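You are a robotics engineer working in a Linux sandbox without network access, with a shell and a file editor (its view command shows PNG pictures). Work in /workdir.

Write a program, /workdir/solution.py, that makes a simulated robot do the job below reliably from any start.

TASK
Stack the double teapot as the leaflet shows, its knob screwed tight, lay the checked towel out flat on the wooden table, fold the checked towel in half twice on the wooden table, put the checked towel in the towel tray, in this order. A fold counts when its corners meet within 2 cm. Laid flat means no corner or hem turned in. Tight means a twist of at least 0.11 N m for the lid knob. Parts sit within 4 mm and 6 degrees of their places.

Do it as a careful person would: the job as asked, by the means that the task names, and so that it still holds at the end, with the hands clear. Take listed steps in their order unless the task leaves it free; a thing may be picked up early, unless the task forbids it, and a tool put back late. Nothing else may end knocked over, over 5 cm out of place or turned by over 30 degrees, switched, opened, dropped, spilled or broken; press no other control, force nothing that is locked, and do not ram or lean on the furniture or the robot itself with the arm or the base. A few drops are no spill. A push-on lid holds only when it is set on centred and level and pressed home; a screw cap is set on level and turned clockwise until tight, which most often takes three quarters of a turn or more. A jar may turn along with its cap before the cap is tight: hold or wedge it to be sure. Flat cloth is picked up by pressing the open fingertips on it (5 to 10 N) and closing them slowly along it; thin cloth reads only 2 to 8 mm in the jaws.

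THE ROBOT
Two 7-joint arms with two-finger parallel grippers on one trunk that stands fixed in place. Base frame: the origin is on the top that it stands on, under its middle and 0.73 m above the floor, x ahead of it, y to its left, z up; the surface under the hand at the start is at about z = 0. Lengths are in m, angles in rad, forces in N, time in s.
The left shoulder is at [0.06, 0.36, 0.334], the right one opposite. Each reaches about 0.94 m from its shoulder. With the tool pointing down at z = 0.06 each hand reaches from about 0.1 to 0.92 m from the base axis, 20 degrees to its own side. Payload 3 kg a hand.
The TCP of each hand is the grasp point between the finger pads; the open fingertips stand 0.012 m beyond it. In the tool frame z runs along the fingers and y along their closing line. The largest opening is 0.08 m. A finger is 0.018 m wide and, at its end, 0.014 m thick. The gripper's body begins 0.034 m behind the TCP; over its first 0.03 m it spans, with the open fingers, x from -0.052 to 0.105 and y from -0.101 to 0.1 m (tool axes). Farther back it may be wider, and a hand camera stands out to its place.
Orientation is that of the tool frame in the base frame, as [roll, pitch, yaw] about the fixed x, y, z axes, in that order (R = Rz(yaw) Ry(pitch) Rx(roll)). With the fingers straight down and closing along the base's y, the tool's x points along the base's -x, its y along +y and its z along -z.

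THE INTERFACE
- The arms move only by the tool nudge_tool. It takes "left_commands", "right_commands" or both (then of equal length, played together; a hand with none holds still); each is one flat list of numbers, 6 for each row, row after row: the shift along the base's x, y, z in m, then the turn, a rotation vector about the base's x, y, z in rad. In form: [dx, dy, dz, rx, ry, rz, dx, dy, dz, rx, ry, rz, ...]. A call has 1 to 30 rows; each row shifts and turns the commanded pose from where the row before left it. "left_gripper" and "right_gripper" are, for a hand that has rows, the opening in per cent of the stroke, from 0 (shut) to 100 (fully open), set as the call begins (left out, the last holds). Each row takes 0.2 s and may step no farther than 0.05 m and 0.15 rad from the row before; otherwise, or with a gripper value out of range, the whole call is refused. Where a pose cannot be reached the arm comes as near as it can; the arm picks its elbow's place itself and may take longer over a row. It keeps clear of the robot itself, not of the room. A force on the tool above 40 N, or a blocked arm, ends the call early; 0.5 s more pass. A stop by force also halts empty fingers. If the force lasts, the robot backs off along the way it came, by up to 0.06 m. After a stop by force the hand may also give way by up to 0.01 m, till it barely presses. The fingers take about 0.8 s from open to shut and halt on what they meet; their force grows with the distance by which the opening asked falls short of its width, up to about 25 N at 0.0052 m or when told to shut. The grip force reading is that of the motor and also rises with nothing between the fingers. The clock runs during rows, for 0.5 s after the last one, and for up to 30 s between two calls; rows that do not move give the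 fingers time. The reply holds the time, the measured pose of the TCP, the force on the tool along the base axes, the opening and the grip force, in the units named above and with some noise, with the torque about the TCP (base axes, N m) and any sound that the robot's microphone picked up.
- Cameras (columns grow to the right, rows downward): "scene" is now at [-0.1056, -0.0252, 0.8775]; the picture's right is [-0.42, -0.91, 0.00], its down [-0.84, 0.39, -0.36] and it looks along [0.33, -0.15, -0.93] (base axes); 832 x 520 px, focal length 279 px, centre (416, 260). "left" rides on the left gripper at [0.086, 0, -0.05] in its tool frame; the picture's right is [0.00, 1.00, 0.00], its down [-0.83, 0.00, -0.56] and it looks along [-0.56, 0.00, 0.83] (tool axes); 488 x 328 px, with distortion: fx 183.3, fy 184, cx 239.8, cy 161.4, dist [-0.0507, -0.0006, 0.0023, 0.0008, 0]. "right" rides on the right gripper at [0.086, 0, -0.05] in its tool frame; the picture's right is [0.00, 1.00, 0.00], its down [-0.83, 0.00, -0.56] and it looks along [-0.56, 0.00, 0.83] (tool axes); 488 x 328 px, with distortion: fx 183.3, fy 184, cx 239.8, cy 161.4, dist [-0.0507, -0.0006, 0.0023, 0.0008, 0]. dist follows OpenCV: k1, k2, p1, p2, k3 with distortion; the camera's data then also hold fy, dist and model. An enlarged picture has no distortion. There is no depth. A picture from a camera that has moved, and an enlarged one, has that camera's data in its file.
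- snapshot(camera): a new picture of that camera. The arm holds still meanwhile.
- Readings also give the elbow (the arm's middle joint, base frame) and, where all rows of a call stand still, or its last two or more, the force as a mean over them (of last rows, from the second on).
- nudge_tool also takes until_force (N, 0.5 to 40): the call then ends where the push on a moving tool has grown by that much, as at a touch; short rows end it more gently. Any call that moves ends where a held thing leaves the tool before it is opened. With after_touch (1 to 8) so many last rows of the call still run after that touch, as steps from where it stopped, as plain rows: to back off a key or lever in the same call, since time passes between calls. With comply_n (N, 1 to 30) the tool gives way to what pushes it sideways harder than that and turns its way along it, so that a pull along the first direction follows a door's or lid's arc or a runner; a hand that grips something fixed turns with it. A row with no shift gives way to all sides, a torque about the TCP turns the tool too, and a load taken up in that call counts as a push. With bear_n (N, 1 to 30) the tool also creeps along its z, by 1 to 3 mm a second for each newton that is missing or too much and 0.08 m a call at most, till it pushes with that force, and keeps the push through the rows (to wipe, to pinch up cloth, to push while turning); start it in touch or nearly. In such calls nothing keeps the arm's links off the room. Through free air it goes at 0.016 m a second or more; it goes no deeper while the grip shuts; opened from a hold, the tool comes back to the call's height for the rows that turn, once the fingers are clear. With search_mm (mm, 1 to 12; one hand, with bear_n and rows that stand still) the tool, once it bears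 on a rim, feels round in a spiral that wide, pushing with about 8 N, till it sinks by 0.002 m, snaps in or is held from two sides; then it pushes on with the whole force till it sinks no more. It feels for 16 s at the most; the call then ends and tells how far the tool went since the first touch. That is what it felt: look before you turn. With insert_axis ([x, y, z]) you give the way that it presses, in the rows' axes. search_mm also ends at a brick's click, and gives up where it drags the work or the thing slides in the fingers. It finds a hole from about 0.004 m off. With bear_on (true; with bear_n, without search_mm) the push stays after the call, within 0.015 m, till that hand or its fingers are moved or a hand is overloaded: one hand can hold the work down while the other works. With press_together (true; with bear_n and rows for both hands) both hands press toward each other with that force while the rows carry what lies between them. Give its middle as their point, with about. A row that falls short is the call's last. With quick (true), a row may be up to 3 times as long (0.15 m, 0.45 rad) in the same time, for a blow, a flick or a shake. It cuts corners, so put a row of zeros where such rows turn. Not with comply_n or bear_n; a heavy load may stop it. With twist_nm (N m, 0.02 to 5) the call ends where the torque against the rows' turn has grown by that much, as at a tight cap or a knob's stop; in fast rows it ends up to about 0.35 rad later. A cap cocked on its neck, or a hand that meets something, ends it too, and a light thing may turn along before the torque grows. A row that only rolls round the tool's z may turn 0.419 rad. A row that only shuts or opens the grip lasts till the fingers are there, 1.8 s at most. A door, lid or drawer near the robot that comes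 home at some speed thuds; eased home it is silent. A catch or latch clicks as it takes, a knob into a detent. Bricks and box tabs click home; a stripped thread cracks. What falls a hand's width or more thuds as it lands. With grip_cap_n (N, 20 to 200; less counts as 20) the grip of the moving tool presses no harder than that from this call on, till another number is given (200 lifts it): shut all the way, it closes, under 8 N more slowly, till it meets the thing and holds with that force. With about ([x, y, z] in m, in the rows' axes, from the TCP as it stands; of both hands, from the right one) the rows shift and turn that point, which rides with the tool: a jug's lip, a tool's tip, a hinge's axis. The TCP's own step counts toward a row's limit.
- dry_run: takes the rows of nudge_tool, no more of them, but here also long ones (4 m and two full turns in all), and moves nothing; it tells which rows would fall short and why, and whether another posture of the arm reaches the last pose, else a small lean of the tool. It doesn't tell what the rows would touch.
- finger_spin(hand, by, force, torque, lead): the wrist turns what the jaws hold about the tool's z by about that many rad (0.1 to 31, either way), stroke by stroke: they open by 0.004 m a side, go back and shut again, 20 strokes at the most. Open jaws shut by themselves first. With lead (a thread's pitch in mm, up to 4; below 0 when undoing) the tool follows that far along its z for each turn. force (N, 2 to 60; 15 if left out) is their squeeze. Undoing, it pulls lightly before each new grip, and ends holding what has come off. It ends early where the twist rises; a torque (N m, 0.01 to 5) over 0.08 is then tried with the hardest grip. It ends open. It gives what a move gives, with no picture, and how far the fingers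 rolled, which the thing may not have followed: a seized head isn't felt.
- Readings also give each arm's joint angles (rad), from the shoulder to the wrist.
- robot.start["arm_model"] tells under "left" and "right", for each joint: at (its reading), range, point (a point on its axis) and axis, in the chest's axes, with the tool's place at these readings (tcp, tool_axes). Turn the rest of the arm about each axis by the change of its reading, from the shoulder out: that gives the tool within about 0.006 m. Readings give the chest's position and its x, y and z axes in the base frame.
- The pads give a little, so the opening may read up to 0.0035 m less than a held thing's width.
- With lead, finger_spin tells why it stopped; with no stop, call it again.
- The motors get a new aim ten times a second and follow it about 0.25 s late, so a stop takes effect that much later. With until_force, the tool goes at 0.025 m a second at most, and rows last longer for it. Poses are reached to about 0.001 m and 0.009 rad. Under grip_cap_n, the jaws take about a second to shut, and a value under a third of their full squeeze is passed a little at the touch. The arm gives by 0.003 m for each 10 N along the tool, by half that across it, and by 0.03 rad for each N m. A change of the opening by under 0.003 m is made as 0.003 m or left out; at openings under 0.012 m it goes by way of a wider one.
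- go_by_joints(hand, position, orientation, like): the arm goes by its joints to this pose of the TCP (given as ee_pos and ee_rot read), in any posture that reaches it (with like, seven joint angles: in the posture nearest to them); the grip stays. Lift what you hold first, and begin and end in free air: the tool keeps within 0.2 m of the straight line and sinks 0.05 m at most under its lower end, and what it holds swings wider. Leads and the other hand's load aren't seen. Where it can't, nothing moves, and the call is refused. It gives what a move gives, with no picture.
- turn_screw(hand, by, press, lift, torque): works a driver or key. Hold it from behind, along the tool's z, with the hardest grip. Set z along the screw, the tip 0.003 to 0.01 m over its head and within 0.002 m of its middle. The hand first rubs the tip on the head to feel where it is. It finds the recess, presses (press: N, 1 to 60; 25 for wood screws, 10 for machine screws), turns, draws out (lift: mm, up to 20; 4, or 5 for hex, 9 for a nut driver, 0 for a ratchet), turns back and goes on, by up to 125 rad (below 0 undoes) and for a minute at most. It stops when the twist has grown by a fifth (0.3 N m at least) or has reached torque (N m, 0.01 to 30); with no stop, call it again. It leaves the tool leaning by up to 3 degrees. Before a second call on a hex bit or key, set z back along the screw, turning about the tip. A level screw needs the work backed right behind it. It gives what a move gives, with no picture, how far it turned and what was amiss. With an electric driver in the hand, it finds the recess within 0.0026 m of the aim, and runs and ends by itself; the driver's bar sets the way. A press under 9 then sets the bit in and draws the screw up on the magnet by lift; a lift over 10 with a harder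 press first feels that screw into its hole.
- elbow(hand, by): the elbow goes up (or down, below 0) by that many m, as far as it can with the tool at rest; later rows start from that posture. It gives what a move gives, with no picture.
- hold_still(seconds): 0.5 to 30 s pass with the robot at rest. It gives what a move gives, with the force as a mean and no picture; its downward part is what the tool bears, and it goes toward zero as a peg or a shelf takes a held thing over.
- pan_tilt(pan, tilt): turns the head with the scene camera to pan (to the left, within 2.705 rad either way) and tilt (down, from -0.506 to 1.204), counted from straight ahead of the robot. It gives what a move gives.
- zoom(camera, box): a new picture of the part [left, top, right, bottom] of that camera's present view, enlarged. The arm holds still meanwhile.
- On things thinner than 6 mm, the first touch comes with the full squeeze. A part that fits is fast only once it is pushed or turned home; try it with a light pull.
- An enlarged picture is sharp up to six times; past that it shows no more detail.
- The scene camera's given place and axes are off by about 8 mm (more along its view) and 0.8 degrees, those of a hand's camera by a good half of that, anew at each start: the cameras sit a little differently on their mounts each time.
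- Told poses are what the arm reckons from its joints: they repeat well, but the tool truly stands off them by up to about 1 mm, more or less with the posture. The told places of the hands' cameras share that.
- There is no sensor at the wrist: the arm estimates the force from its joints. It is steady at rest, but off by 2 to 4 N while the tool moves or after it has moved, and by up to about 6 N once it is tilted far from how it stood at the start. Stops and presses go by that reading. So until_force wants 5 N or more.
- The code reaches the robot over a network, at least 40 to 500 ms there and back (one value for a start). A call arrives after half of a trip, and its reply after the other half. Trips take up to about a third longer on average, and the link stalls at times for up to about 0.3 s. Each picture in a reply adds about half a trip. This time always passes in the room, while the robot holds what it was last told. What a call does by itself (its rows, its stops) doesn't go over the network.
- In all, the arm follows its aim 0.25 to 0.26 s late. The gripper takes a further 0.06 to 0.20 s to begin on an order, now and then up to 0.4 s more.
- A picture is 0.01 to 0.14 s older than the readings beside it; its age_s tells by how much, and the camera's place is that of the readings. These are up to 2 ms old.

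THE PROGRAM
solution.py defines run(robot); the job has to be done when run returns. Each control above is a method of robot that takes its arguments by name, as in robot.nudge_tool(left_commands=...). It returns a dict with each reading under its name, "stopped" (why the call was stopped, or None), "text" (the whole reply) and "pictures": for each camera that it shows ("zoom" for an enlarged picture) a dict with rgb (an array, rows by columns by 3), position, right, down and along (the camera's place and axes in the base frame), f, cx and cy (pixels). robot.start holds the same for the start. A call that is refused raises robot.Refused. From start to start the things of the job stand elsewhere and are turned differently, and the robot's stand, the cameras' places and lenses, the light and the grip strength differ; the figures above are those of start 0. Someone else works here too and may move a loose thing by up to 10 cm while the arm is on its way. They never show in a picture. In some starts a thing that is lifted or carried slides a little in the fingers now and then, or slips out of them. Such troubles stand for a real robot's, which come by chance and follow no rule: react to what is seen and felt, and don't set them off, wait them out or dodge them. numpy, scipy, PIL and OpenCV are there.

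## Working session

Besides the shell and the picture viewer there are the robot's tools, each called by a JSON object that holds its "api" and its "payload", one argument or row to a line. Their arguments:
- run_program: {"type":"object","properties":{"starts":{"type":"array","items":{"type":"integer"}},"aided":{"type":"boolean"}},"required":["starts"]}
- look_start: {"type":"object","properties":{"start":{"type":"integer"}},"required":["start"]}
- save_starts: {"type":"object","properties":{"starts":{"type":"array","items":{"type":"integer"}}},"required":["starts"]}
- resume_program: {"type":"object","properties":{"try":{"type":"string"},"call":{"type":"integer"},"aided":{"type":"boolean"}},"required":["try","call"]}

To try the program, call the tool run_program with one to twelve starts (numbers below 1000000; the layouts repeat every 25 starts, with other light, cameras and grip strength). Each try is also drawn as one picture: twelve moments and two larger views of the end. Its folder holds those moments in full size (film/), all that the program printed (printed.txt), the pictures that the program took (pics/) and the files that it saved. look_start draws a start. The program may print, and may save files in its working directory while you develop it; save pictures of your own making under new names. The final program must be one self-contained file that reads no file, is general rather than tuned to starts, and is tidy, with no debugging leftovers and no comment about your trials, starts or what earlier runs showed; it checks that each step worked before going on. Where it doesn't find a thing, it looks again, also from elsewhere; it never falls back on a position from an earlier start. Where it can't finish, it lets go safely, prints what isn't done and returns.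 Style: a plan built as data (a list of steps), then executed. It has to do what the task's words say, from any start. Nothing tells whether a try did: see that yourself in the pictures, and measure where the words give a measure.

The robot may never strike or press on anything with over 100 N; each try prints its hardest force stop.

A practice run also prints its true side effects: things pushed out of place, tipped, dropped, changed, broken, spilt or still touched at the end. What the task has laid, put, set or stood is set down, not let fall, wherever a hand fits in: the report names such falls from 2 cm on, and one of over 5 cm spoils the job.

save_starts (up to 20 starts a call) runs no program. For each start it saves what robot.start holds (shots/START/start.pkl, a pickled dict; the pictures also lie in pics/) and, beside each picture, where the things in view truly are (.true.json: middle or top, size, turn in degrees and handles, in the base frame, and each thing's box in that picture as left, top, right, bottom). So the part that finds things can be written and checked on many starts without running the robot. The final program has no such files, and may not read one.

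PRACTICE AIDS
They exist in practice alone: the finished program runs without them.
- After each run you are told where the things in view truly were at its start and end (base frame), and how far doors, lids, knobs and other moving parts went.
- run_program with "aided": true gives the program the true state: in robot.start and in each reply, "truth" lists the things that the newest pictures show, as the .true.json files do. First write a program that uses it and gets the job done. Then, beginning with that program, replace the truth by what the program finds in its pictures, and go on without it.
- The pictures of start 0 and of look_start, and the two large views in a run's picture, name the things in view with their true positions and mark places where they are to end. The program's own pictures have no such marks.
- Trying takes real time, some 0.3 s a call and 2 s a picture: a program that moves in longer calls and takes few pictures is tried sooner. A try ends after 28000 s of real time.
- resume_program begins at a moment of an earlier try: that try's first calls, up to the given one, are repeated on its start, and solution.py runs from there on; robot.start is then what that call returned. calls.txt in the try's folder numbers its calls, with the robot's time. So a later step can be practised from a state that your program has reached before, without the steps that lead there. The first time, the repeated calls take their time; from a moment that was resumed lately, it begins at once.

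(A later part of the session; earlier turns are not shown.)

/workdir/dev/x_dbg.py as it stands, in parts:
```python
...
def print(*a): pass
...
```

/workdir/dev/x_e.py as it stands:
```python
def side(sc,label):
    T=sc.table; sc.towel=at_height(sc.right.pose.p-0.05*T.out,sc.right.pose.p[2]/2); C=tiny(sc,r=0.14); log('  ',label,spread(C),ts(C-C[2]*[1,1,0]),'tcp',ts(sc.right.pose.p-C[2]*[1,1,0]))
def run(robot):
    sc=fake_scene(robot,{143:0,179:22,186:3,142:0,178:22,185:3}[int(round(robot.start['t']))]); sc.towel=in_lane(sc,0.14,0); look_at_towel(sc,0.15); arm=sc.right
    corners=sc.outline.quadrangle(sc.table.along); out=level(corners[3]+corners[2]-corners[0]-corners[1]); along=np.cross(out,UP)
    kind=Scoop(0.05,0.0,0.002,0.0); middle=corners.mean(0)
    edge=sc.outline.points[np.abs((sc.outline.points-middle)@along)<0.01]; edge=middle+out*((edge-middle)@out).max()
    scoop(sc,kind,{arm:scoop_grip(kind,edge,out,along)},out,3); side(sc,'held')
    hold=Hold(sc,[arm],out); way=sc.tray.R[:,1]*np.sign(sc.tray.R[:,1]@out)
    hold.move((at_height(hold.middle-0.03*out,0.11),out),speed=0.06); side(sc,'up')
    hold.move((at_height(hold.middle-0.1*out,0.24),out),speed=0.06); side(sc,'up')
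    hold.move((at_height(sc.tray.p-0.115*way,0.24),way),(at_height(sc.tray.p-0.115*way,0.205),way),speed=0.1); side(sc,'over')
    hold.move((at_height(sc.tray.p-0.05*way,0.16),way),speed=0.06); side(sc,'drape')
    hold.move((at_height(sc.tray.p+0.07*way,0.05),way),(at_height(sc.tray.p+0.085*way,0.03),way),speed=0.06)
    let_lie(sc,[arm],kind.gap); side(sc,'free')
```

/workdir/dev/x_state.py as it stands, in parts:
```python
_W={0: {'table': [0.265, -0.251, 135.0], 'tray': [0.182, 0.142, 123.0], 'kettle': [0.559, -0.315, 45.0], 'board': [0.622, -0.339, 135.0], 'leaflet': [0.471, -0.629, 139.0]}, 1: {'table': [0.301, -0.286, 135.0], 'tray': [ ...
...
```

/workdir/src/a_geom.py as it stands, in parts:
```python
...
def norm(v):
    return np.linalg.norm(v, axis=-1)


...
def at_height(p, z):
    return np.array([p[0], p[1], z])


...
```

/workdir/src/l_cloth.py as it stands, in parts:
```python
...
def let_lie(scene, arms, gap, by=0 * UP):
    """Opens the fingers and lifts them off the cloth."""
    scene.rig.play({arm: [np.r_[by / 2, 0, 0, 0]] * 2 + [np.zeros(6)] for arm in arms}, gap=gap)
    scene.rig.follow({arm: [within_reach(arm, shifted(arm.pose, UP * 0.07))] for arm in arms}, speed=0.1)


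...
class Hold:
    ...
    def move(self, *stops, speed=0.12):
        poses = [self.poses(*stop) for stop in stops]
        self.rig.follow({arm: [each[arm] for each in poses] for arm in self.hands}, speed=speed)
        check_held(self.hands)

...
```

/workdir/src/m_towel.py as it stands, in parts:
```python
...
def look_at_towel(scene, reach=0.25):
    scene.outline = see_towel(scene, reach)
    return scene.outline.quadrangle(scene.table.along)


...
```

{"api": "resume_program", "payload": {
  "try": "070_start22",
  "call": 92,
  "aided": true
}}

```text
start 22: the program ran to its end; ended at 216 s after 27 calls; force stops 0; side effects: none; picture: runs/088_start22/film.png
truly, at the start (base frame, m): enamel kettle middle [0.57, -0.386, 0.06], turned 46.0 degrees; enamel teapot middle [0.658, -0.515, 0.05], turned 46.0 degrees; tea strainer middle [0.864, -0.374, 0.028], turned 30.0 degrees; teapot lid middle [0.727, -0.338, 0.03], turned 136.0 degrees; knob collar middle [0.816, -0.602, 0.004], turned 1.0 degrees; lid knob middle [0.605, -0.183, 0.01], turned 104.0 degrees; checked towel middle [0.352, -0.211, 0.01], its own corners [[0.537, -0.18, 0.001], [0.318, -0.013, 0.001], [0.351, -0.219, 0.013], [0.37, -0.415, 0.002]], 60% lying open; wooden table top [0.265, -0.322, 0.0], turned 135.0 degrees; towel tray top [0.175, 0.12, 0.004], turned 137.0 degrees; teapot leaflet middle [0.481, -0.71, 0.133], turned 143.0 degrees
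truly, at the end (base frame, m): enamel kettle middle [0.57, -0.386, 0.06], turned 46.0 degrees; enamel teapot middle [0.658, -0.515, 0.05], turned 46.0 degrees; tea strainer middle [0.864, -0.374, 0.028], turned 30.0 degrees; teapot lid middle [0.727, -0.338, 0.03], turned 136.0 degrees; knob collar middle [0.816, -0.602, 0.004], turned 1.0 degrees; lid knob middle [0.605, -0.183, 0.01], turned 104.0 degrees; checked towel middle [0.181, 0.132, 0.01], its own corners [[0.168, 0.01, 0.005], [0.179, 0.017, 0.009], [0.179, 0.011, 0.005], [0.169, 0.076, 0.005]], 27% lying open; wooden table top [0.265, -0.322, 0.0], turned 135.0 degrees; towel tray top [0.175, 0.12, 0.004], turned 137.0 degrees; towel tray middle [0.175, 0.12, 0.015], turned 137.0 degrees
```

```bash
cd /workdir; ./lg 087 130; ./lg 088 130; C=6 dev/last 6 0.6 087 088
```

```text
-- 087_start0
144   see 0.0308 [147 204 151 214] mis 11 c3 F2 13 [[-6,-6,6],[7,-1,5],[3,0,2],[-3,7,1]] z32
158   scoop r 3.2 (F6 z3.9)
158    held 13 [[-8,-6,5],[4,1,4],[0,0,2],[-6,6,1]] tcp [-62,164,26]
161    up 14 [[-8,-7,5],[3,0,5],[0,0,2],[-6,6,1]] tcp [-63,117,110]
164    up 35 [[-13,-27,57],[-8,-25,62],[0,0,54],[-17,8,57]] tcp [-64,-2,240]
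170    over 26 [[-10,-11,24],[-8,-13,28],[0,0,19],[-8,13,25]] tcp [-64,14,205]
172    drape 45 [[-24,-7,5],[-6,3,7],[0,0,5],[-18,38,9]] tcp [-53,80,159]
180    free 44 [[-11,-5,5],[-4,5,7],[0,0,5],[-15,39,6]] tcp [-35,173,100]
-- 088_start22
180   see 0.0305 [145 206 148 205] mis 7 c3 F2 13 [[-1,-5,7],[3,0,9],[2,-2,2],[-5,7,1]] z23
194   scoop r 3.0 (F5 z4.3)
194    held 13 [[-5,-4,6],[0,3,9],[0,0,2],[-8,9,1]] tcp [-55,165,26]
197    up 15 [[-4,-4,7],[1,4,9],[0,0,2],[-8,9,1]] tcp [-59,121,110]
200    up 49 [[-12,-26,61],[-11,-18,67],[0,0,60],[-34,18,58]] tcp [-68,1,240]
205    over 42 [[-4,-25,29],[-7,-18,33],[0,0,24],[-29,9,24]] tcp [-66,-6,205]
208    drape 82 [[-9,-19,26],[-4,4,22],[0,0,16],[-57,45,5]] tcp [-76,73,160]
216    free 66 [[-7,-8,5],[-4,4,9],[0,0,5],[-53,39,5]] tcp [-83,159,100]
```

View /workdir/pics/m0.png

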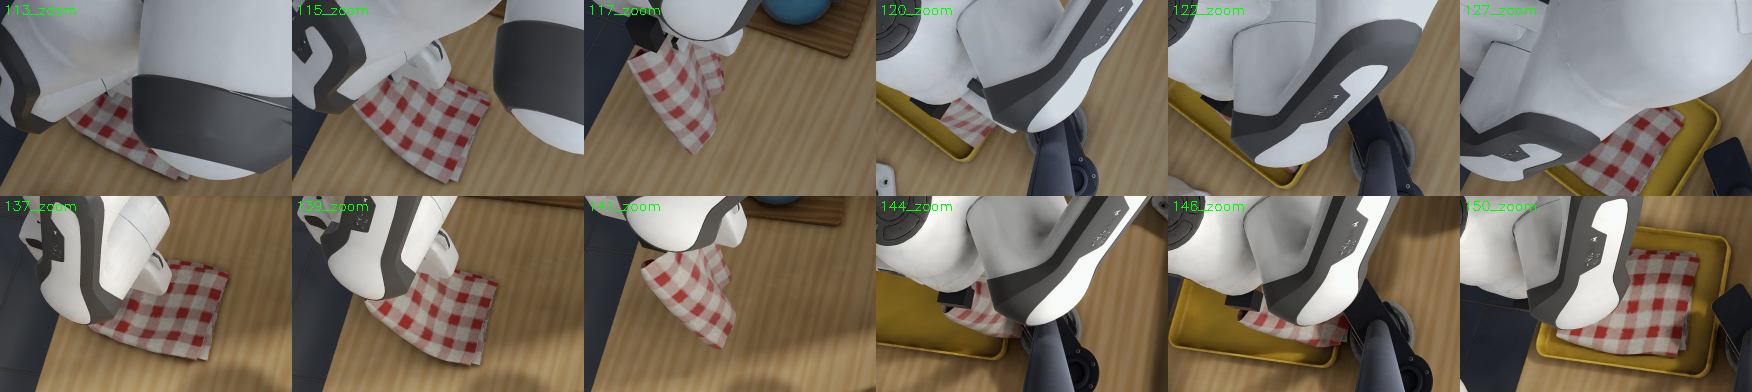

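```bash
cd /workdir
python - <<'E'
s=open('dev/x_e.py').read()
a=s.index("    hold.move((at_height(hold.middle-0.03"); 
s=s[:a]+'''    hold.move((at_height(hold.middle-0.03*out,0.11),out),(at_height(hold.middle-0.1*out,0.24),out),(at_height(sc.tray.p-0.118*way,0.24),way),(at_height(sc.tray.p-0.118*way,0.192),way),speed=0.1); side(sc,'over')
    hold.move((at_height(sc.tray.p-0.085*way,0.177),way),speed=0.06); side(sc,'drape')
    hold.move((at_height(sc.tray.p-0.04*way,0.163),way),speed=0.06); side(sc,'drape')
    hold.move((at_height(sc.tray.p+0.01*way,0.13),way),speed=0.06); side(sc,'drape')
    hold.move((at_height(sc.tray.p+0.075*way,0.05),way),(at_height(sc.tray.p+0.085*way,0.03),way),speed=0.06)
    let_lie(sc,[arm],kind.gap); side(sc,'free'); sc.towel=sc.tray.p; look_at_towel(sc,0.17)
'''
open('dev/x_e.py','w').write(s)
E
./mx
```

```text
(no output)
```

{"api": "resume_program", "payload": {
  "try": "069_start0",
  "call": 74,
  "aided": true
}}

```text
start 0: the program ran to its end; ended at 183 s after 31 calls; force stops 0; side effects: none; picture: runs/089_start0/film.png
truly, at the start (base frame, m): enamel kettle middle [0.559, -0.315, 0.06], turned 45.0 degrees; enamel teapot middle [0.643, -0.446, 0.05], turned 45.0 degrees; tea strainer middle [0.757, -0.478, 0.028], turned 127.0 degrees; teapot lid middle [0.852, -0.378, 0.02], turned 0.0 degrees; knob collar middle [0.612, -0.112, 0.004], turned 166.0 degrees; lid knob middle [0.751, -0.333, 0.02], turned -158.0 degrees; checked towel middle [0.356, -0.076, 0.01], its own corners [[0.54, -0.034, 0.001], [0.321, 0.109, 0.019], [0.355, -0.083, 0.014], [0.387, -0.279, 0.002]], 59% lying open; wooden table top [0.265, -0.251, 0.0], turned 135.0 degrees; towel tray top [0.182, 0.142,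 0.004], turned 123.0 degrees; teapot leaflet middle [0.471, -0.629, 0.133], turned 139.0 degrees; drying board middle [0.622, -0.339, 0.005], turned 135.0 degrees
truly, at the end (base frame, m): enamel kettle middle [0.559, -0.315, 0.06], turned 45.0 degrees; enamel teapot middle [0.643, -0.446, 0.05], turned 45.0 degrees; tea strainer middle [0.757, -0.478, 0.028], turned 127.0 degrees; teapot lid middle [0.852, -0.378, 0.02], turned 0.0 degrees; knob collar middle [0.612, -0.112, 0.004], turned 166.0 degrees; lid knob middle [0.751, -0.333, 0.02], turned -158.0 degrees; checked towel middle [0.192, 0.151, 0.011], its own corners [[0.146, 0.043, 0.007], [0.142, 0.057, 0.009], [0.169, 0.032, 0.005], [0.155, 0.051, 0.007]], 28% lying open; wooden table top [0.265, -0.251, 0.0], turned 135.0 degrees; towel tray top [0.182, 0.142, 0.004], turned 123.0 degrees; towel tray middle [0.182, 0.142, 0.015], turned 123.0 degrees
```

{"api": "resume_program", "payload": {
  "try": "070_start22",
  "call": 92,
  "aided": true
}}

```text
start 22: the program ran to its end; ended at 219 s after 31 calls; force stops 0; side effects: none; picture: runs/090_start22/film.png
truly, at the start (base frame, m): enamel kettle middle [0.57, -0.386, 0.06], turned 46.0 degrees; enamel teapot middle [0.658, -0.515, 0.05], turned 46.0 degrees; tea strainer middle [0.864, -0.374, 0.028], turned 30.0 degrees; teapot lid middle [0.727, -0.338, 0.03], turned 136.0 degrees; knob collar middle [0.816, -0.602, 0.004], turned 1.0 degrees; lid knob middle [0.605, -0.183, 0.01], turned 104.0 degrees; checked towel middle [0.352, -0.211, 0.01], its own corners [[0.537, -0.18, 0.001], [0.318, -0.013, 0.001], [0.351, -0.219, 0.013], [0.37, -0.415, 0.002]], 60% lying open; wooden table top [0.265, -0.322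, 0.0], turned 135.0 degrees; towel tray top [0.175, 0.12, 0.004], turned 137.0 degrees; teapot leaflet middle [0.481, -0.71, 0.133], turned 143.0 degrees
truly, at the end (base frame, m): enamel kettle middle [0.57, -0.386, 0.06], turned 46.0 degrees; enamel teapot middle [0.658, -0.515, 0.05], turned 46.0 degrees; tea strainer middle [0.864, -0.374, 0.028], turned 30.0 degrees; teapot lid middle [0.727, -0.338, 0.03], turned 136.0 degrees; knob collar middle [0.816, -0.602, 0.004], turned 1.0 degrees; lid knob middle [0.605, -0.183, 0.01], turned 104.0 degrees; checked towel middle [0.178, 0.132, 0.009], its own corners [[0.168, 0.011, 0.01], [0.172, 0.018, 0.012], [0.16, 0.012, 0.005], [0.15, 0.067, 0.005]], 27% lying open; wooden table top [0.265, -0.322, 0.0], turned 135.0 degrees; towel tray top [0.175, 0.12, 0.004], turned 137.0 degrees; towel tray middle [0.175, 0.12, 0.015], turned 137.0 degrees
```

```bash
cd /workdir; ./lg 089 130; ./lg 090 130
```

```text
-- 089_start0
144   see 0.0309 [146 204 151 213] mis 12 c3 F2 13 [[-6,-6,6],[7,-1,5],[3,0,2],[-3,7,1]] z32
158   scoop r 3.2 (F4 z3.7)
158    held 13 [[-9,-6,5],[3,-1,4],[0,0,2],[-6,6,1]] tcp [-62,159,26]
167    over 35 [[-28,-9,31],[-25,4,14],[0,0,16],[-16,19,12]] tcp [-74,28,192]
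169    drape 46 [[-37,-18,5],[-45,-11,5],[0,0,5],[-22,6,5]] tcp [-76,35,176]
171    drape 58 [[-49,-32,5],[-43,-8,5],[0,0,5],[-24,3,5]] tcp [-75,61,163]
173    drape 41 [[-28,-21,5],[-41,-6,8],[0,0,5],[-23,3,7]] tcp [-64,105,131]
179    free 37 [[-24,-8,7],[-37,-1,9],[0,0,5],[-23,4,7]] tcp [-51,169,99]
183   see 0.0318 [163 191 131 193] mis 18 c31 F2 37 [[-3,-7,7],[-16,0,9],[21,2,5],[-2,5,7]] z37
-- 090_start22
180   see 0.0305 [146 209 150 207] mis 7 c3 F2 13 [[-1,-5,7],[3,0,9],[2,-2,2],[-5,7,1]] z23
193   scoop r 3.0 (F5 z4.2)
193    held 13 [[-5,-4,7],[1,2,9],[0,0,2],[-7,8,1]] tcp [-49,171,26]
202    over 65 [[15,-11,28],[4,6,17],[0,0,8],[-24,37,5]] tcp [-46,12,192]
204    drape 68 [[13,-13,28],[-1,4,10],[0,0,5],[-28,37,5]] tcp [-49,44,177]
206    drape 52 [[3,-3,5],[1,6,8],[0,0,5],[-36,32,5]] tcp [-54,81,163]
208    drape 58 [[4,-4,5],[1,10,10],[0,0,5],[-44,30,5]] tcp [-65,116,130]
215    free 59 [[6,5,10],[4,13,12],[0,0,5],[-46,32,5]] tcp [-69,172,100]
219   see 0.0303 [149 212 133 211] mis 28 c31 F2 59 [[15,-7,10],[13,0,12],[9,-12,5],[-37,19,5]] z33
```

```bash
cd /workdir
grep -n "TRAY\|PARKED" src/d_shapes.py src/h_survey.py | head; cat src/h_survey.py; python - <<'E'
import numpy as np,re
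exec(open('/workdir/dev/x_state.py').read())
for n,w in _W.items():
    f=np.radians(w['table'][2]-90); out=np.array([np.cos(f),np.sin(f)]); al=np.array([out[1],-out[0]])
    p=np.array(w['tray'][:2]); a=np.radians(w['tray'][2]); x=np.array([np.cos(a),np.sin(a)]); x*=np.sign(x@-al); y=np.array([x[1],-x[0]])
    tcp=p+(0.132-0.105)*x-0.035*y
    print(n,(1000*np.array([p@al,p@out])).round(),round(w['tray'][2]-w['table'][2]),'d %.0f pole %.0f'%(1000*np.linalg.norm(tcp-[0.06,0.36]),1000*np.linalg.norm(tcp)),end=' | ')
E
```

```text
src/d_shapes.py:82:TRAY_HALF, TRAY_TOP = np.array([0.1025, 0.135]), 0.03
src/d_shapes.py:83:TRAY_RIM = np.vstack([np.linspace(a, b, 25) for a, b in itertools.combinations(box([*-TRAY_HALF, TRAY_TOP], [*TRAY_HALF, TRAY_TOP])[::2], 2)
src/h_survey.py:5:PARKED = Pose(np.array([0.46, 0.36, 0.38]), tool_rot(np.pi))
src/h_survey.py:31:                          for hand, goal in ((arm, lookout), (scene.left, PARKED))}, gap=STROKE)
# ---------------------------------------------------------------- looking for the things

PARTS = [TEAPOT, LID, STRAINER, KNOB, COLLAR]
SURE = 0.33
PARKED = Pose(np.array([0.46, 0.36, 0.38]), tool_rot(np.pi))
# Poses from which the kettle's rim shows how the camera sits: yaw from the arm's direction, height, shift in the tool's x and y.
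RIM_VIEWS = [(225, 0.29, -0.06, 0), (320, 0.21, -0.02, 0.03), (225, 0.17, 0, -0.02), (115, 0.21, -0.01, 0.03)]


def overhead(scene, point, height=0.44):
    """A pose of the right hand from which its camera looks nearly straight down on the point."""
    out = scene.table.out
    return within_reach(scene.right, Pose(at_height(point - 0.03 * out, height), tool_rot(scene.table.facing + np.pi, unit(-UP - 0.2 * out))))


def look_at_patch(scene, middle, along=0.185, out=0.125):
    return look(scene.right, at_height(middle, 0) + box([-along, -out, 0], [along, out, 0]) @ [scene.table.along, scene.table.out, UP])


def hide_thing(views, kind, pose):
    for view, hull in itertools.product(views, kind.hulls):
        view.hide(carry(pose, hull))


def spot_kettle(scene):
    """A wide view of the table, and about where the kettle is in it."""
    arm = scene.right
    for azimuth in rad([15, -15, 45]):
        lookout = Pose(at_height(arm.shoulder + 0.5 * heading(azimuth), 0.47), tool_rot(azimuth + rad(190), unit(-UP - 0.2 * heading(azimuth))))
        scene.rig.follow({hand: [within_reach(hand, Pose(at_height(hand.pose.p, max(hand.pose.p[2], 0.38)), hand.pose.R)), goal]
                          for hand, goal in ((arm, lookout), (scene.left, PARKED))}, gap=STROKE)
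        view = look(arm)
        scene.table = Table([view])
        spots = candidates(KETTLE, [view], scene.table.spots(arm.shoulder, 0.9, 2), 1)
        if spots:
            return view, spots[0]
    raise Trouble("the kettle is not in view")


def calibrate(scene):
    """Measures the kettle's place and the error of the camera's mount from views of the kettle's rim."""
    arm, kettle, rim = scene.right, scene.things[KETTLE], KETTLE.edges[:2]
    views, poses = [], []
    for yaw, height, x, y in RIM_VIEWS:
        R = tool_rot(arm.azimuth(kettle.p) + rad(yaw))
        scene.travel(arm, within_reach(arm, Pose(at_height(kettle.p, height) + R @ [x, y, 0], R)))
        views.append(look(arm, ball(kettle.p + UP * KETTLE.height, 0.062)))
        poses.append(fit(KETTLE, [shifted(kettle, UP * z) for z in (-0.008, 0, 0.008)], views[-1:], 0.016, 0.003, LEVEL)[1])

    def errors(x, found, size):
        pose = shifted(kettle, np.r_[x[6:], 0])
        return np.concatenate([robust_misfit(pose, view.remount(x[:6]), f, size) for view, f in zip(views, found)] + [x[:3] / 0.004, x[3:6] / 0.008])

    x = np.r_[arm.mount, 0, 0]
    for size in (3.0, 0.8, 0.6):
        found = [matches(rim, pose, view, 0.0008) for pose, view in zip(poses, views)]
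        x = least_squares(errors, x, args=(found, size), x_scale=0.001).x
        errors(x, found, size)
        poses = [shifted(kettle, np.r_[x[6:], 0])] * len(views)
    if min(quality(rim, poses[0], [view]) for view in views) < 0.45:
        raise Trouble("the views of the kettle do not agree")
    arm.mount, scene.things[KETTLE] = x[:6], poses[0]


def survey(scene):
    """Finds the table's edge, the board, the leaflet, the tray, the kettle and the loose parts."""
    arm = scene.right
    scene.things.clear()
    wide, spot = spot_kettle(scene)
    out, along = scene.table.out, scene.table.along
    middle = spot + 0.05 * along + 0.07 * out
    arm.go(overhead(scene, middle))
    whole = look_at_patch(scene, middle, 0.4, 0.26)
    tiles = [look_at_patch(scene, middle + 0.17 * i * along + 0.11 * j * out) for i in (-1, 1) for j in (-1, 1)]
    found = detect(KETTLE, [whole], scene.table.spots(middle, 0.4))
    if not found or found[0][0] < SURE:
        raise Trouble("the kettle is not in view")
    kettle = found[0][1]
    scene.things[KETTLE] = Pose(at_height(kettle.p + UP * 0.1 @ kettle.R.T, BOARD_TOP), np.eye(3))
    spots = scene.table.spots(kettle.p, 0.55, 2)
    score, leaflet = find_leaflet([wide, whole], spots[(spots - kettle.p) @ out < -0.08], scene.table.facing)
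    scene.leaflet = leaflet if score > 0.7 else None
    calibrate(scene)
    for view in [wide, whole] + tiles:
        view.remount(arm.mount)
    scene.table, scene.tray = Table([wide, whole]), find_tray([wide])
    scene.board = find_board([whole], scene.things[KETTLE], scene.table.facing)
    scene.things[KETTLE] = with_limbs(KETTLE, scene.things[KETTLE], tiles)[1]
    hide_thing(tiles, KETTLE, scene.things[KETTLE])
    for kind in PARTS:
        found = detect(kind, tiles, scene.table.spots(middle, 0.5))
        if found and found[0][0] > 0.4:
            scene.things[kind] = with_limbs(kind, found[0][1], tiles)[1] if kind.limbs else found[0][1]
            hide_thing(tiles, kind, scene.things[kind])
    for kind in PARTS:
        if kind not in scene.things:
            seek(scene, kind, middle, tiles)


def close_views(scene, kind, pose):
    """Two pictures of a thing from close by, taken where nothing hides it."""
    arm, middle = scene.right, carry(pose, kind.centre)
    points, options = scene.obstacles(without=[kind]), []
    above = points[points[:, 2] > middle[2]].tolist() + [-UP]
    for yaw, rise in itertools.product(rad(np.arange(0, 360, 20)), (0.1, 0.15)):
        R = tool_rot(yaw)
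        pair = [within_reach(arm, Pose(middle + R @ [-0.02, side, -rise - kind.height / 2], R)) for side in (-0.045, 0.045)]
        if not all(arm.reaches(tool) and hand_pixels(tool, middle[None])[0, 1] < 195 for tool in pair):
            continue
        room = min(scene.room(arm, tool, STROKE, points) for tool in pair)
        sight = min(segment_distance(np.array(above), middle, carry(tool, HAND_CAMERA.p)).min() for tool in pair) - kind.radius
        if room > 0.012:
            options.append((60 * min(sight, 0.005) - 0.3 * abs(arm.roll(pair[0]) - arm.roll(arm.pose)) - 6 * rise, pair))
    if not options:
        raise Trouble("no place from which to look at the " + kind.name)
    views = []
    for tool in sorted(best(options)[0][1], key=lambda tool: norm(tool.p - arm.pose.p)):
        scene.travel(arm, tool, gap=STROKE)
        views.append(look(arm, ball(middle, norm(kind.solid - kind.centre).max() + 0.015)))
    return views


def inspect(scene, kind, pose):
    """Measures a thing that should be near the pose; tells whether it is there."""
    views = close_views(scene, kind, pose)
    middle = carry(pose, kind.centre)
    guesses = [kind.resting(middle, axis) for axis in kind.axes]
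    if middle[2] > 0.09:
        guesses = [shifted(guess, middle - carry(guess, kind.centre)) for guess in guesses]
    score, pose = fit(kind, guesses, views, 0.012, thorough=True)
    if score > SURE:
        scene.things[kind] = with_limbs(kind, pose, views)[1] if kind.limbs else pose
    else:
        scene.things.pop(kind, None)
    return score > SURE


def seek(scene, kind, near, views=()):
    """Looks for a loose part, first near a point and then from other places over the table."""
    scene.things.pop(kind, None)
    out, along, kettle = scene.table.out, scene.table.along, scene.things[KETTLE].p
    places = [near, near + 0.12 * along] + [kettle + a * along + b * out for a, b in ((0.2, 0.12), (-0.15, 0.12), (0.2, -0.1), (-0.15, -0.1), (-0.45, 0))]
    for place in [None] * bool(views) + places:
        if place is not None:
            scene.travel(scene.right, overhead(scene, place, 0.36), gap=STROKE)
            views = [look_at_patch(scene, place, 0.21, 0.15)]
            for other, pose in scene.things.items():
                hide_thing(views, other, pose)
        for score, pose in detect(kind, views, scene.table.spots(near, 0.9))[:2]:
            if score > 0.15 and inspect(scene, kind, pose):
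                return
    raise Trouble("the %s is nowhere to be seen" % kind.name)


def locate(scene, kind):
    """The pose of a loose part as it is now."""
    last = scene.things.get(kind)
    if last is None or not inspect(scene, kind, last):
        seek(scene, kind, (last or scene.things[KETTLE]).p)
    return scene.things[kind]


0 [ 28. 229.] -12 d 228 pole 201 | 1 [105. 243.] 4 d 307 pole 221 | 2 [-113.  352.] -25 d 342 pole 365 | 3 [ 86. 202.] 1 d 302 pole 177 | 4 [ 31. 242.] 11 d 243 pole 203 | 5 [ 19. 202.] -2 d 241 pole 168 | 6 [ 12. 230.] -15 d 211 pole 204 | 7 [ 56. 214.] 0 d 268 pole 182 | 8 [ 35. 236.] 4 d 243 pole 200 | 9 [ -8. 240.] -12 d 190 pole 216 | 10 [-58. 362.] -4 d 383 pole 340 | 11 [ 45. 231.] -7 d 247 pole 200 | 12 [-17. 221.] -14 d 191 pole 200 | 13 [ -6. 221.] 2 d 213 pole 187 | 14 [ 16. 239.] 3 d 223 pole 203 | 15 [  7. 236.] 17 d 228 pole 195 | 16 [-110.  418.] 9 d 393 pole 401 | 17 [ 18. 220.] -9 d 225 pole 190 | 18 [-15. 204.] -3 d 210 pole 176 | 19 [-20. 233.] 6 d 197 pole 200 | 20 [-11. 201.] 1 d 219 pole 170 | 21 [  8. 225.] 10 d 229 pole 186 | 22 [ 39. 209.] 2 d 257 pole 173 | 23 [  5. 213.] -6 d 220 pole 183 | 24 [-83. 370.] 6 d 372 pole 349 | 
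```

```bash
cd /workdir; cat src/i_grasp.py src/j_teapot.py
```

```text
# ---------------------------------------------------------------- taking and setting down the teapot's parts

# touch: height on the part at which the fingers take it; base: what it goes on; rise: its foot above that of its base.
Handling = namedtuple("Handling", "touch width base rise")
HANDLING = {TEAPOT: Handling(0.073, 0.060, KETTLE, 0.092), STRAINER: Handling(0.050, 0.059, TEAPOT, 0.037),
            LID: Handling(0.030, 0.004, STRAINER, 0.048), COLLAR: Handling(0.006, 0.0285, LID, 0.022),
            KNOB: Handling(0.012, 0.025, LID, 0.032)}
Load = namedtuple("Load", "kind pose")
SMALL_LEANS, ALL_LEANS = (0, 10, 20), (0, 10, 20, 35, 45, 55, 67, 80, 90)


def opening(kind):
    return min(STROKE, max(HANDLING[kind].width + 0.018, 0.03))


def backed_off(kind, tool):
    """The tool drawn back till the fingers are clear of the part."""
    return shifted(tool, -tool.R[:, 2] * (kind.height - HANDLING[kind].touch + 0.022))


def holds(arm):
    if arm.load is not None and abs(arm.gap - HANDLING[arm.load.kind].width + 0.0005) > 0.0025 + 0.03 * arm.gap:
        arm.load = None
    return arm.load is not None


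def crowding(scene, kind, tool, points):
    """The cost of working at a pose: 0 with room to spare, infinite where the arm cannot."""
    arm = scene.right
    poses = [tool, backed_off(kind, tool)]
    if not all(arm.reaches(pose) for pose in poses):
        return np.inf
    room = min(scene.room(arm, pose, opening(kind), points) for pose in poses)
    return np.inf if room < 0.002 else 150 * max(0.014 - room, 0)


def choose_grasp(scene, kind, pose, things, leans=SMALL_LEANS, onward=lambda load: 0):
    """The cheapest way to take a part from among these things, or None; onward tells the cost of what follows."""
    arm, axis = scene.right, pose.R[:, 2]
    beneath = scene.stacked if pose.p[2] > 0.06 else []
    points = np.vstack([scene.obstacles(things, [kind] + beneath)] + [carry(pose, limb) for limb in kind.hulls[1:] if kind.limbs])
    level = unit(np.cross(UP, axis) + [1e-6, 0, 0])
    options = []
    for spin, lean in itertools.product(rad(np.arange(0, 360, 15)), {rad(way * lean) for lean in leans for way in (1, -1)}):
        closing = turn(axis * spin) @ level
        pointing = turn(closing * lean) @ -axis
        R, deep = np.column_stack([np.cross(closing, pointing), closing, pointing]), abs(lean) > 0.5
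        for aside in (0, -0.005, 0.005) if pointing[2] < -0.6 and abs(closing[2]) < 0.45 else ():
            tool = Pose(pose.p + axis * HANDLING[kind].touch + R @ [aside, 0, 0 if deep else -0.007], R)
            awkward = 6 * abs(lean) + 3 * abs(closing[2]) + 2 * (1 + pointing[2]) + 500 * abs(aside)
            options.append((awkward + 0.2 * abs(arm.roll(tool) - arm.roll(arm.pose)), tool, 0.009 if deep else 0.0035))
    cheapest, choice = np.inf, None
    for cost, tool, spare in sorted(options, key=lambda option: option[0]):
        if cost > cheapest:
            break
        lift = max(0.001 - min(scene.headroom(tool, gap)[0] for gap in (opening(kind), HANDLING[kind].width)), 0)
        if lift < spare:
            tool = shifted(tool, -lift * tool.R[:, 2])
            cost += 400 * lift + crowding(scene, kind, tool, points)
            cost += onward(Load(kind, compose(inverse(tool), pose))) if cost < cheapest else 0
            if cost < cheapest:
                cheapest, choice = cost, tool
    return choice


def choose_setting(scene, load, goals, points):
    """The cost and the tool's pose for the easiest of these poses of the held part."""
    arm = scene.right
    tools = [compose(goal, inverse(load.pose)) for goal in goals]
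    costs = [crowding(scene, load.kind, tool, points) + 0.2 * abs(arm.roll(tool) - arm.roll(arm.pose)) + max(abs(arm.roll(tool)) - 2.2, 0) for tool in tools]
    return min(costs), tools[int(np.argmin(costs))]


def spun(pose):
    return [Pose(pose.p, turned(angle) @ pose.R) for angle in rad(np.arange(0, 360, 20))]


def feel_way(arm, goal, beyond=0.0, force=6.0):
    """Moves straight to the goal, and up to beyond past it, till it touches; tells whether it got to the goal."""
    way = unit(goal.p - arm.pose.p)
    for more in (0, 1.5, 3):
        rest = goal.p + beyond * way - arm.pose.p
        arm.nudge(rest, int(norm(rest) / 0.004) + 1, until_force=force + more)
        if (goal.p - arm.pose.p) @ way < 0.003:
            return True
    return False


def pick(scene, kind, tool):
    """Takes a part and lifts it, after a last look that it is still where it was."""
    arm, pose = scene.right, scene.things[kind]
    scene.travel(arm, backed_off(kind, tool), gap=STROKE)
    score, seen = fit(kind, [pose], [look(arm, ball(carry(pose, kind.centre), 1.3 * norm(kind.solid - kind.centre).max()))], 0.004, 0, FLAT)
    if score < 0.25 or norm(seen.p - pose.p) > 0.003:
        raise Trouble("the %s is no longer where it was" % kind.name)
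    tool = shifted(tool, seen.p - pose.p)
    arm.go(backed_off(kind, tool), gap=opening(kind))
    if not feel_way(arm, tool, force=9.0):
        raise Trouble("the fingers met something above the " + kind.name)
    arm.set_gap(0)
    local = compose(inverse(arm.pose), seen)
    arm.load = Load(kind, shifted(local, [0, -carry(local, UP * HANDLING[kind].touch)[1], 0]))
    if holds(arm):
        del scene.things[kind]
        arm.go(within_reach(arm, shifted(arm.pose, UP * (0.06 if pose.p[2] > 0.06 else 0.03))), speed=0.1)
    if not holds(arm):
        scene.things[kind] = pose
        raise Trouble("the fingers missed the " + kind.name)


def release(scene):
    """Lets go of the part where it is and draws the fingers off it."""
    arm, kind = scene.right, scene.right.load.kind
    scene.things[kind], arm.load = compose(arm.pose, arm.load.pose), None
    arm.set_gap(opening(kind))
    arm.go(backed_off(kind, arm.pose), speed=0.1)


def seen_in_hand(scene, view):
    """Corrects the held part's pose in the hand where a picture shows that it has slid or swung."""
    arm, kind = scene.right, scene.right.load.kind
    pose = compose(arm.pose, arm.load.pose)
    unmoved = quality(kind.edges, refine(kind.edges, pose, [view], (0.0002, 0.0002, 0.0001, 0.003, 0.003, 1e-4), (0.001, 0.0006)), [view])
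    swung = [about(pose, UP * HANDLING[kind].touch, turn(arm.load.pose.R[1] * angle)) for angle in rad([0, -5, 5, -10, 10, -17, 17])]
    found = fit(kind, swung, [view], 0.006, 0.006, thorough=True)[1]
    if quality(kind.edges, found, [view]) > max(unmoved + 0.06, 0.3):
        arm.load = Load(kind, compose(inverse(arm.pose), found))
    hide_thing([view], kind, compose(arm.pose, arm.load.pose))


def free_places(scene, kind, things):
    """Upright poses on bare, flat wood from which the part is easily taken while these things stand."""
    arm, table = scene.right, scene.table
    spots = GRID[::5, ::5][grown(table.bare, -(kind.radius + 0.02) / CELL)[::5, ::5]]
    spots[:, 2] = BOARD_TOP * (scene.off_board(spots) < 0)
    size = norm(kind.solid[:, :2]).max()
    apart = cKDTree(scene.obstacles(without=[kind])[:, :2]).query(spots[:, :2])[0] - size
    spots = spots[(np.abs(scene.off_board(spots)) > kind.radius + 0.01) & (apart > 0.03) & (spots @ table.out < table.edge - 0.07)]
    costs = norm(spots - scene.things[KETTLE].p) + 3 * np.maximum(np.abs(norm((spots - arm.shoulder)[:, :2]) - 0.52) - 0.12, 0)
    places = (Pose(spot, np.eye(3)) for spot in spots[np.argsort(costs)][:150:2])
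    return list(itertools.islice((place for place in places if choose_grasp(scene, kind, place, things, (0,))), 8))


def set_down(scene, goals):
    """Sets the held part down at the easiest of these poses."""
    arm, kind = scene.right, scene.right.load.kind
    cost, tool = choose_setting(scene, arm.load, goals, scene.obstacles())
    if np.isinf(cost):
        raise Trouble("no room to set the %s down" % kind.name)
    scene.travel(arm, shifted(tool, UP * 0.02))
    feel_way(arm, tool, 0.006)
    release(scene)


def set_aside(scene, kind, things):
    """Moves a part to a handy place, upright if the hand can do that in one go, else turned so that it can next time."""
    pose, points = scene.things[kind], scene.obstacles(without=[kind])
    places = free_places(scene, kind, things)
    upright = [goal for place in places for goal in spun(place)]
    lying = []
    for place, aside in itertools.product(places, (0, -0.8, 0.8)):
        R = turned(scene.right.azimuth(place.p) + np.pi + aside - bearing(pose.R[:, 2])) @ pose.R
        lying.append(Pose(at_height(place.p - R @ kind.centre, place.p[2] - (kind.solid @ R[2]).min()), R))
    for goals in (upright, lying) if places else ():
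        costs = {}

        def onward(load):
            key = tuple(load.pose.R[:, 2].round(2))
            if key not in costs:
                costs[key] = choose_setting(scene, load, goals, points)[0]
            return costs[key]

        tool = choose_grasp(scene, kind, pose, scene.things, ALL_LEANS, onward)
        if tool is not None:
            pick(scene, kind, tool)
            return set_down(scene, goals)
    raise Trouble("no way to take the " + kind.name)


# ---------------------------------------------------------------- the teapot

SCREW_STROKE, ROLL_START = 5.2, -3.3
GIVE = 0.00046
STUD_FOOT = 0.217


def seat_of(kind, things):
    """The pose that a part is to have in the stack."""
    base = HANDLING[kind].base
    mouth = carry(things[base], UP * base.height)
    return Pose(mouth + UP * (HANDLING[kind].rise - base.height), turned(bearing(things[KETTLE].R[:, 0])))


def settings(scene, kind):
    seat = seat_of(kind, scene.things)
    return [seat] if kind.limbs else spun(seat)


def finished_stack(scene):
    """The things as they will stand when all is stacked."""
    things = dict(scene.things)
    for kind in HANDLING:
        things[kind] = things[kind] if kind in scene.stacked else seat_of(kind, things)
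    return things


def clear_the_way(scene):
    """Moves the parts that the growing stack would put out of the arm's reach."""
    stack = finished_stack(scene)
    for index, kind in list(enumerate(HANDLING))[1:]:
        things = dict(scene.things)
        things.update({earlier: stack[earlier] for earlier in list(HANDLING)[:index]})

        def blocked():
            return choose_grasp(scene, kind, scene.things[kind], things) is None

        if kind not in scene.things or tilt_of(scene.things[kind]) > rad(35) or blocked():
            for _ in range(4):
                locate(scene, kind)
                if not blocked():
                    break
                set_aside(scene, kind, things)


def fetch(scene, kind):
    """Takes a part in such a way that it can be put in its place."""
    for _ in range(3):
        pose, points = locate(scene, kind), scene.obstacles(without=scene.stacked + [kind])
        goals = settings(scene, kind)[::3]
        tool = choose_grasp(scene, kind, pose, scene.things, onward=lambda load: choose_setting(scene, load, goals, points)[0])
        if tool is not None:
            return pick(scene, kind, tool)
        set_aside(scene, kind, scene.things)
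    raise Trouble("no way to take the " + kind.name)


def find_stack_again(scene):
    """Looks from higher up for the stack, which is not where it was."""
    arm, top = scene.right, scene.stacked[-1]
    pose = scene.things[top]
    scene.travel(arm, within_reach(arm, Pose(carry(pose, UP * (top.height + 0.2)) - 0.09 * arm.pose.R[:, 0], arm.pose.R)))
    view = look(arm, ball(carry(pose, top.centre), 0.17))
    if arm.load is not None:
        hide_thing([view], arm.load.kind, compose(arm.pose, arm.load.pose))
    score, found = fit(top, [scan(top.edges, pose, [view], 0.004, 0.12, 0)[1]], [view], 0.005, 0, FLAT)
    if score < 0.25:
        raise Trouble("the %s is not in view" % top.name)
    for kind in scene.stacked:
        scene.things[kind] = shifted(scene.things[kind], found.p - pose.p)
    if top.limbs:
        scene.things[top] = with_limbs(top, found, [view])[1]


def line_up(scene, kind):
    """Brings the held part over its place, measuring both in one picture; gives the tool's pose with the part seated."""
    arm, base = scene.right, HANDLING[kind].base
    for attempt in range(3):
        cost, tool = choose_setting(scene, arm.load, settings(scene, kind), scene.obstacles(without=scene.stacked))
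        if np.isinf(cost):
            raise Trouble("the %s cannot be brought to its place as it is held" % kind.name)
        hover = UP * (base.height - HANDLING[kind].rise + 0.012)
        scene.travel(arm, shifted(tool, hover - 1.1 * kind.radius * unit(at_height(tool.R[:, 0], 0))))
        if not holds(arm):
            raise Trouble("the %s has left the fingers" % kind.name)
        held = compose(arm.pose, arm.load.pose)
        view = look(arm, np.vstack([carry(held, 1.15 * kind.hulls[0]), carry(scene.things[base], base.edges[1][1] * [1.2, 1.2, 1])]))
        seen_in_hand(scene, view)
        score, found = fit(base, [scene.things[base]], [view], 0.005, 0, FLAT)
        if score > SURE:
            scene.things[base] = found
            held, seat = compose(arm.pose, arm.load.pose), seat_of(kind, scene.things)
            R = seat.R if kind.limbs else swing(held.R[:, 2], UP) @ held.R
            tool = compose(Pose(seat.p, R), inverse(arm.load.pose))
            arm.go(shifted(tool, hover), speed=0.1)
            arm.go(shifted(tool, hover - UP * 0.006))
            return tool
        find_stack_again(scene)
    raise Trouble("the %s is not clearly seen" % base.name)


def stack(scene, kind):
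    """Puts a part in its place in the stack and checks that it sits there."""
    arm = scene.right
    if not holds(arm):
        fetch(scene, kind)
    for _ in range(3):
        seated = line_up(scene, kind)
        if feel_way(arm, seated, 0.005):
            break
        arm.go(shifted(arm.pose, UP * 0.025), speed=0.1)
    else:
        raise Trouble("the %s does not go into its place" % kind.name)
    release(scene)
    if not inspect(scene, kind, scene.things[kind]):
        raise Trouble("the %s is not on the stack" % kind.name)
    pose, seat = scene.things[kind], seat_of(kind, scene.things)
    off = carry(pose, kind.centre) - carry(seat, kind.centre)
    askew = norm(rotvec(pose.R @ seat.R.T)) if kind.limbs else tilt_of(pose)
    if norm(off[:2]) > 0.0035 or abs(off[2]) > 0.0035 or askew > rad(5 if kind.radius > 0.02 else 9):
        raise Trouble("the %s does not sit right" % kind.name)
    scene.stacked.append(kind)


def screw_knob(scene):
    """Screws the knob down while pressing on it, which keeps the lid from turning along, and tries whether it is tight."""
    arm = scene.right
    stud = at_height(carry(scene.things[KNOB], KNOB.centre) + carry(scene.things[LID], UP * LID.height), 0) / 2 + UP * STUD_FOOT

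    def stroke(height, press, angle, **options):
        back = arm.reading("joint angles")[6] - (ROLL_START if angle > 2 else min(0.0, arm.reading("joint angles")[6]))
        arm.set_gap(0.038)
        arm.go(Pose(stud + UP * height, tool_rot(tool_yaw(arm.pose.R))))
        arm.nudge(0 * UP, int(back / 0.4) + 1, back)
        if abs(arm.set_gap(0) - HANDLING[KNOB].width) > 0.004:
            raise Trouble("the knob is not between the fingers")
        arm.nudge(-UP * GIVE * press, 2 + (press > 12), rest=int(press > 12))
        tight = arm.nudge(-UP * 0.0001 * angle, int(angle / (0.38 if angle > 2 else 0.12)) + 1, -angle, **options)
        arm.go(Pose(stud + UP * height, arm.pose.R), speed=0.02)
        return tight

    scene.travel(arm, Pose(stud + UP * 0.045, tool_rot(tool_yaw(arm.pose.R))), gap=0.038)
    for strokes in (5, 2, 2):
        for _ in range(strokes):
            stroke(0.019, 10, SCREW_STROKE)
        stroke(0.0135, 26, 1.2)
        if stroke(0.0135, 22, 0.5, twist_nm=0.13):
            break
    else:
        raise Trouble("the knob does not get tight")
    arm.set_gap(0.045)
    arm.go(shifted(arm.pose, UP * 0.05), speed=0.1)
```

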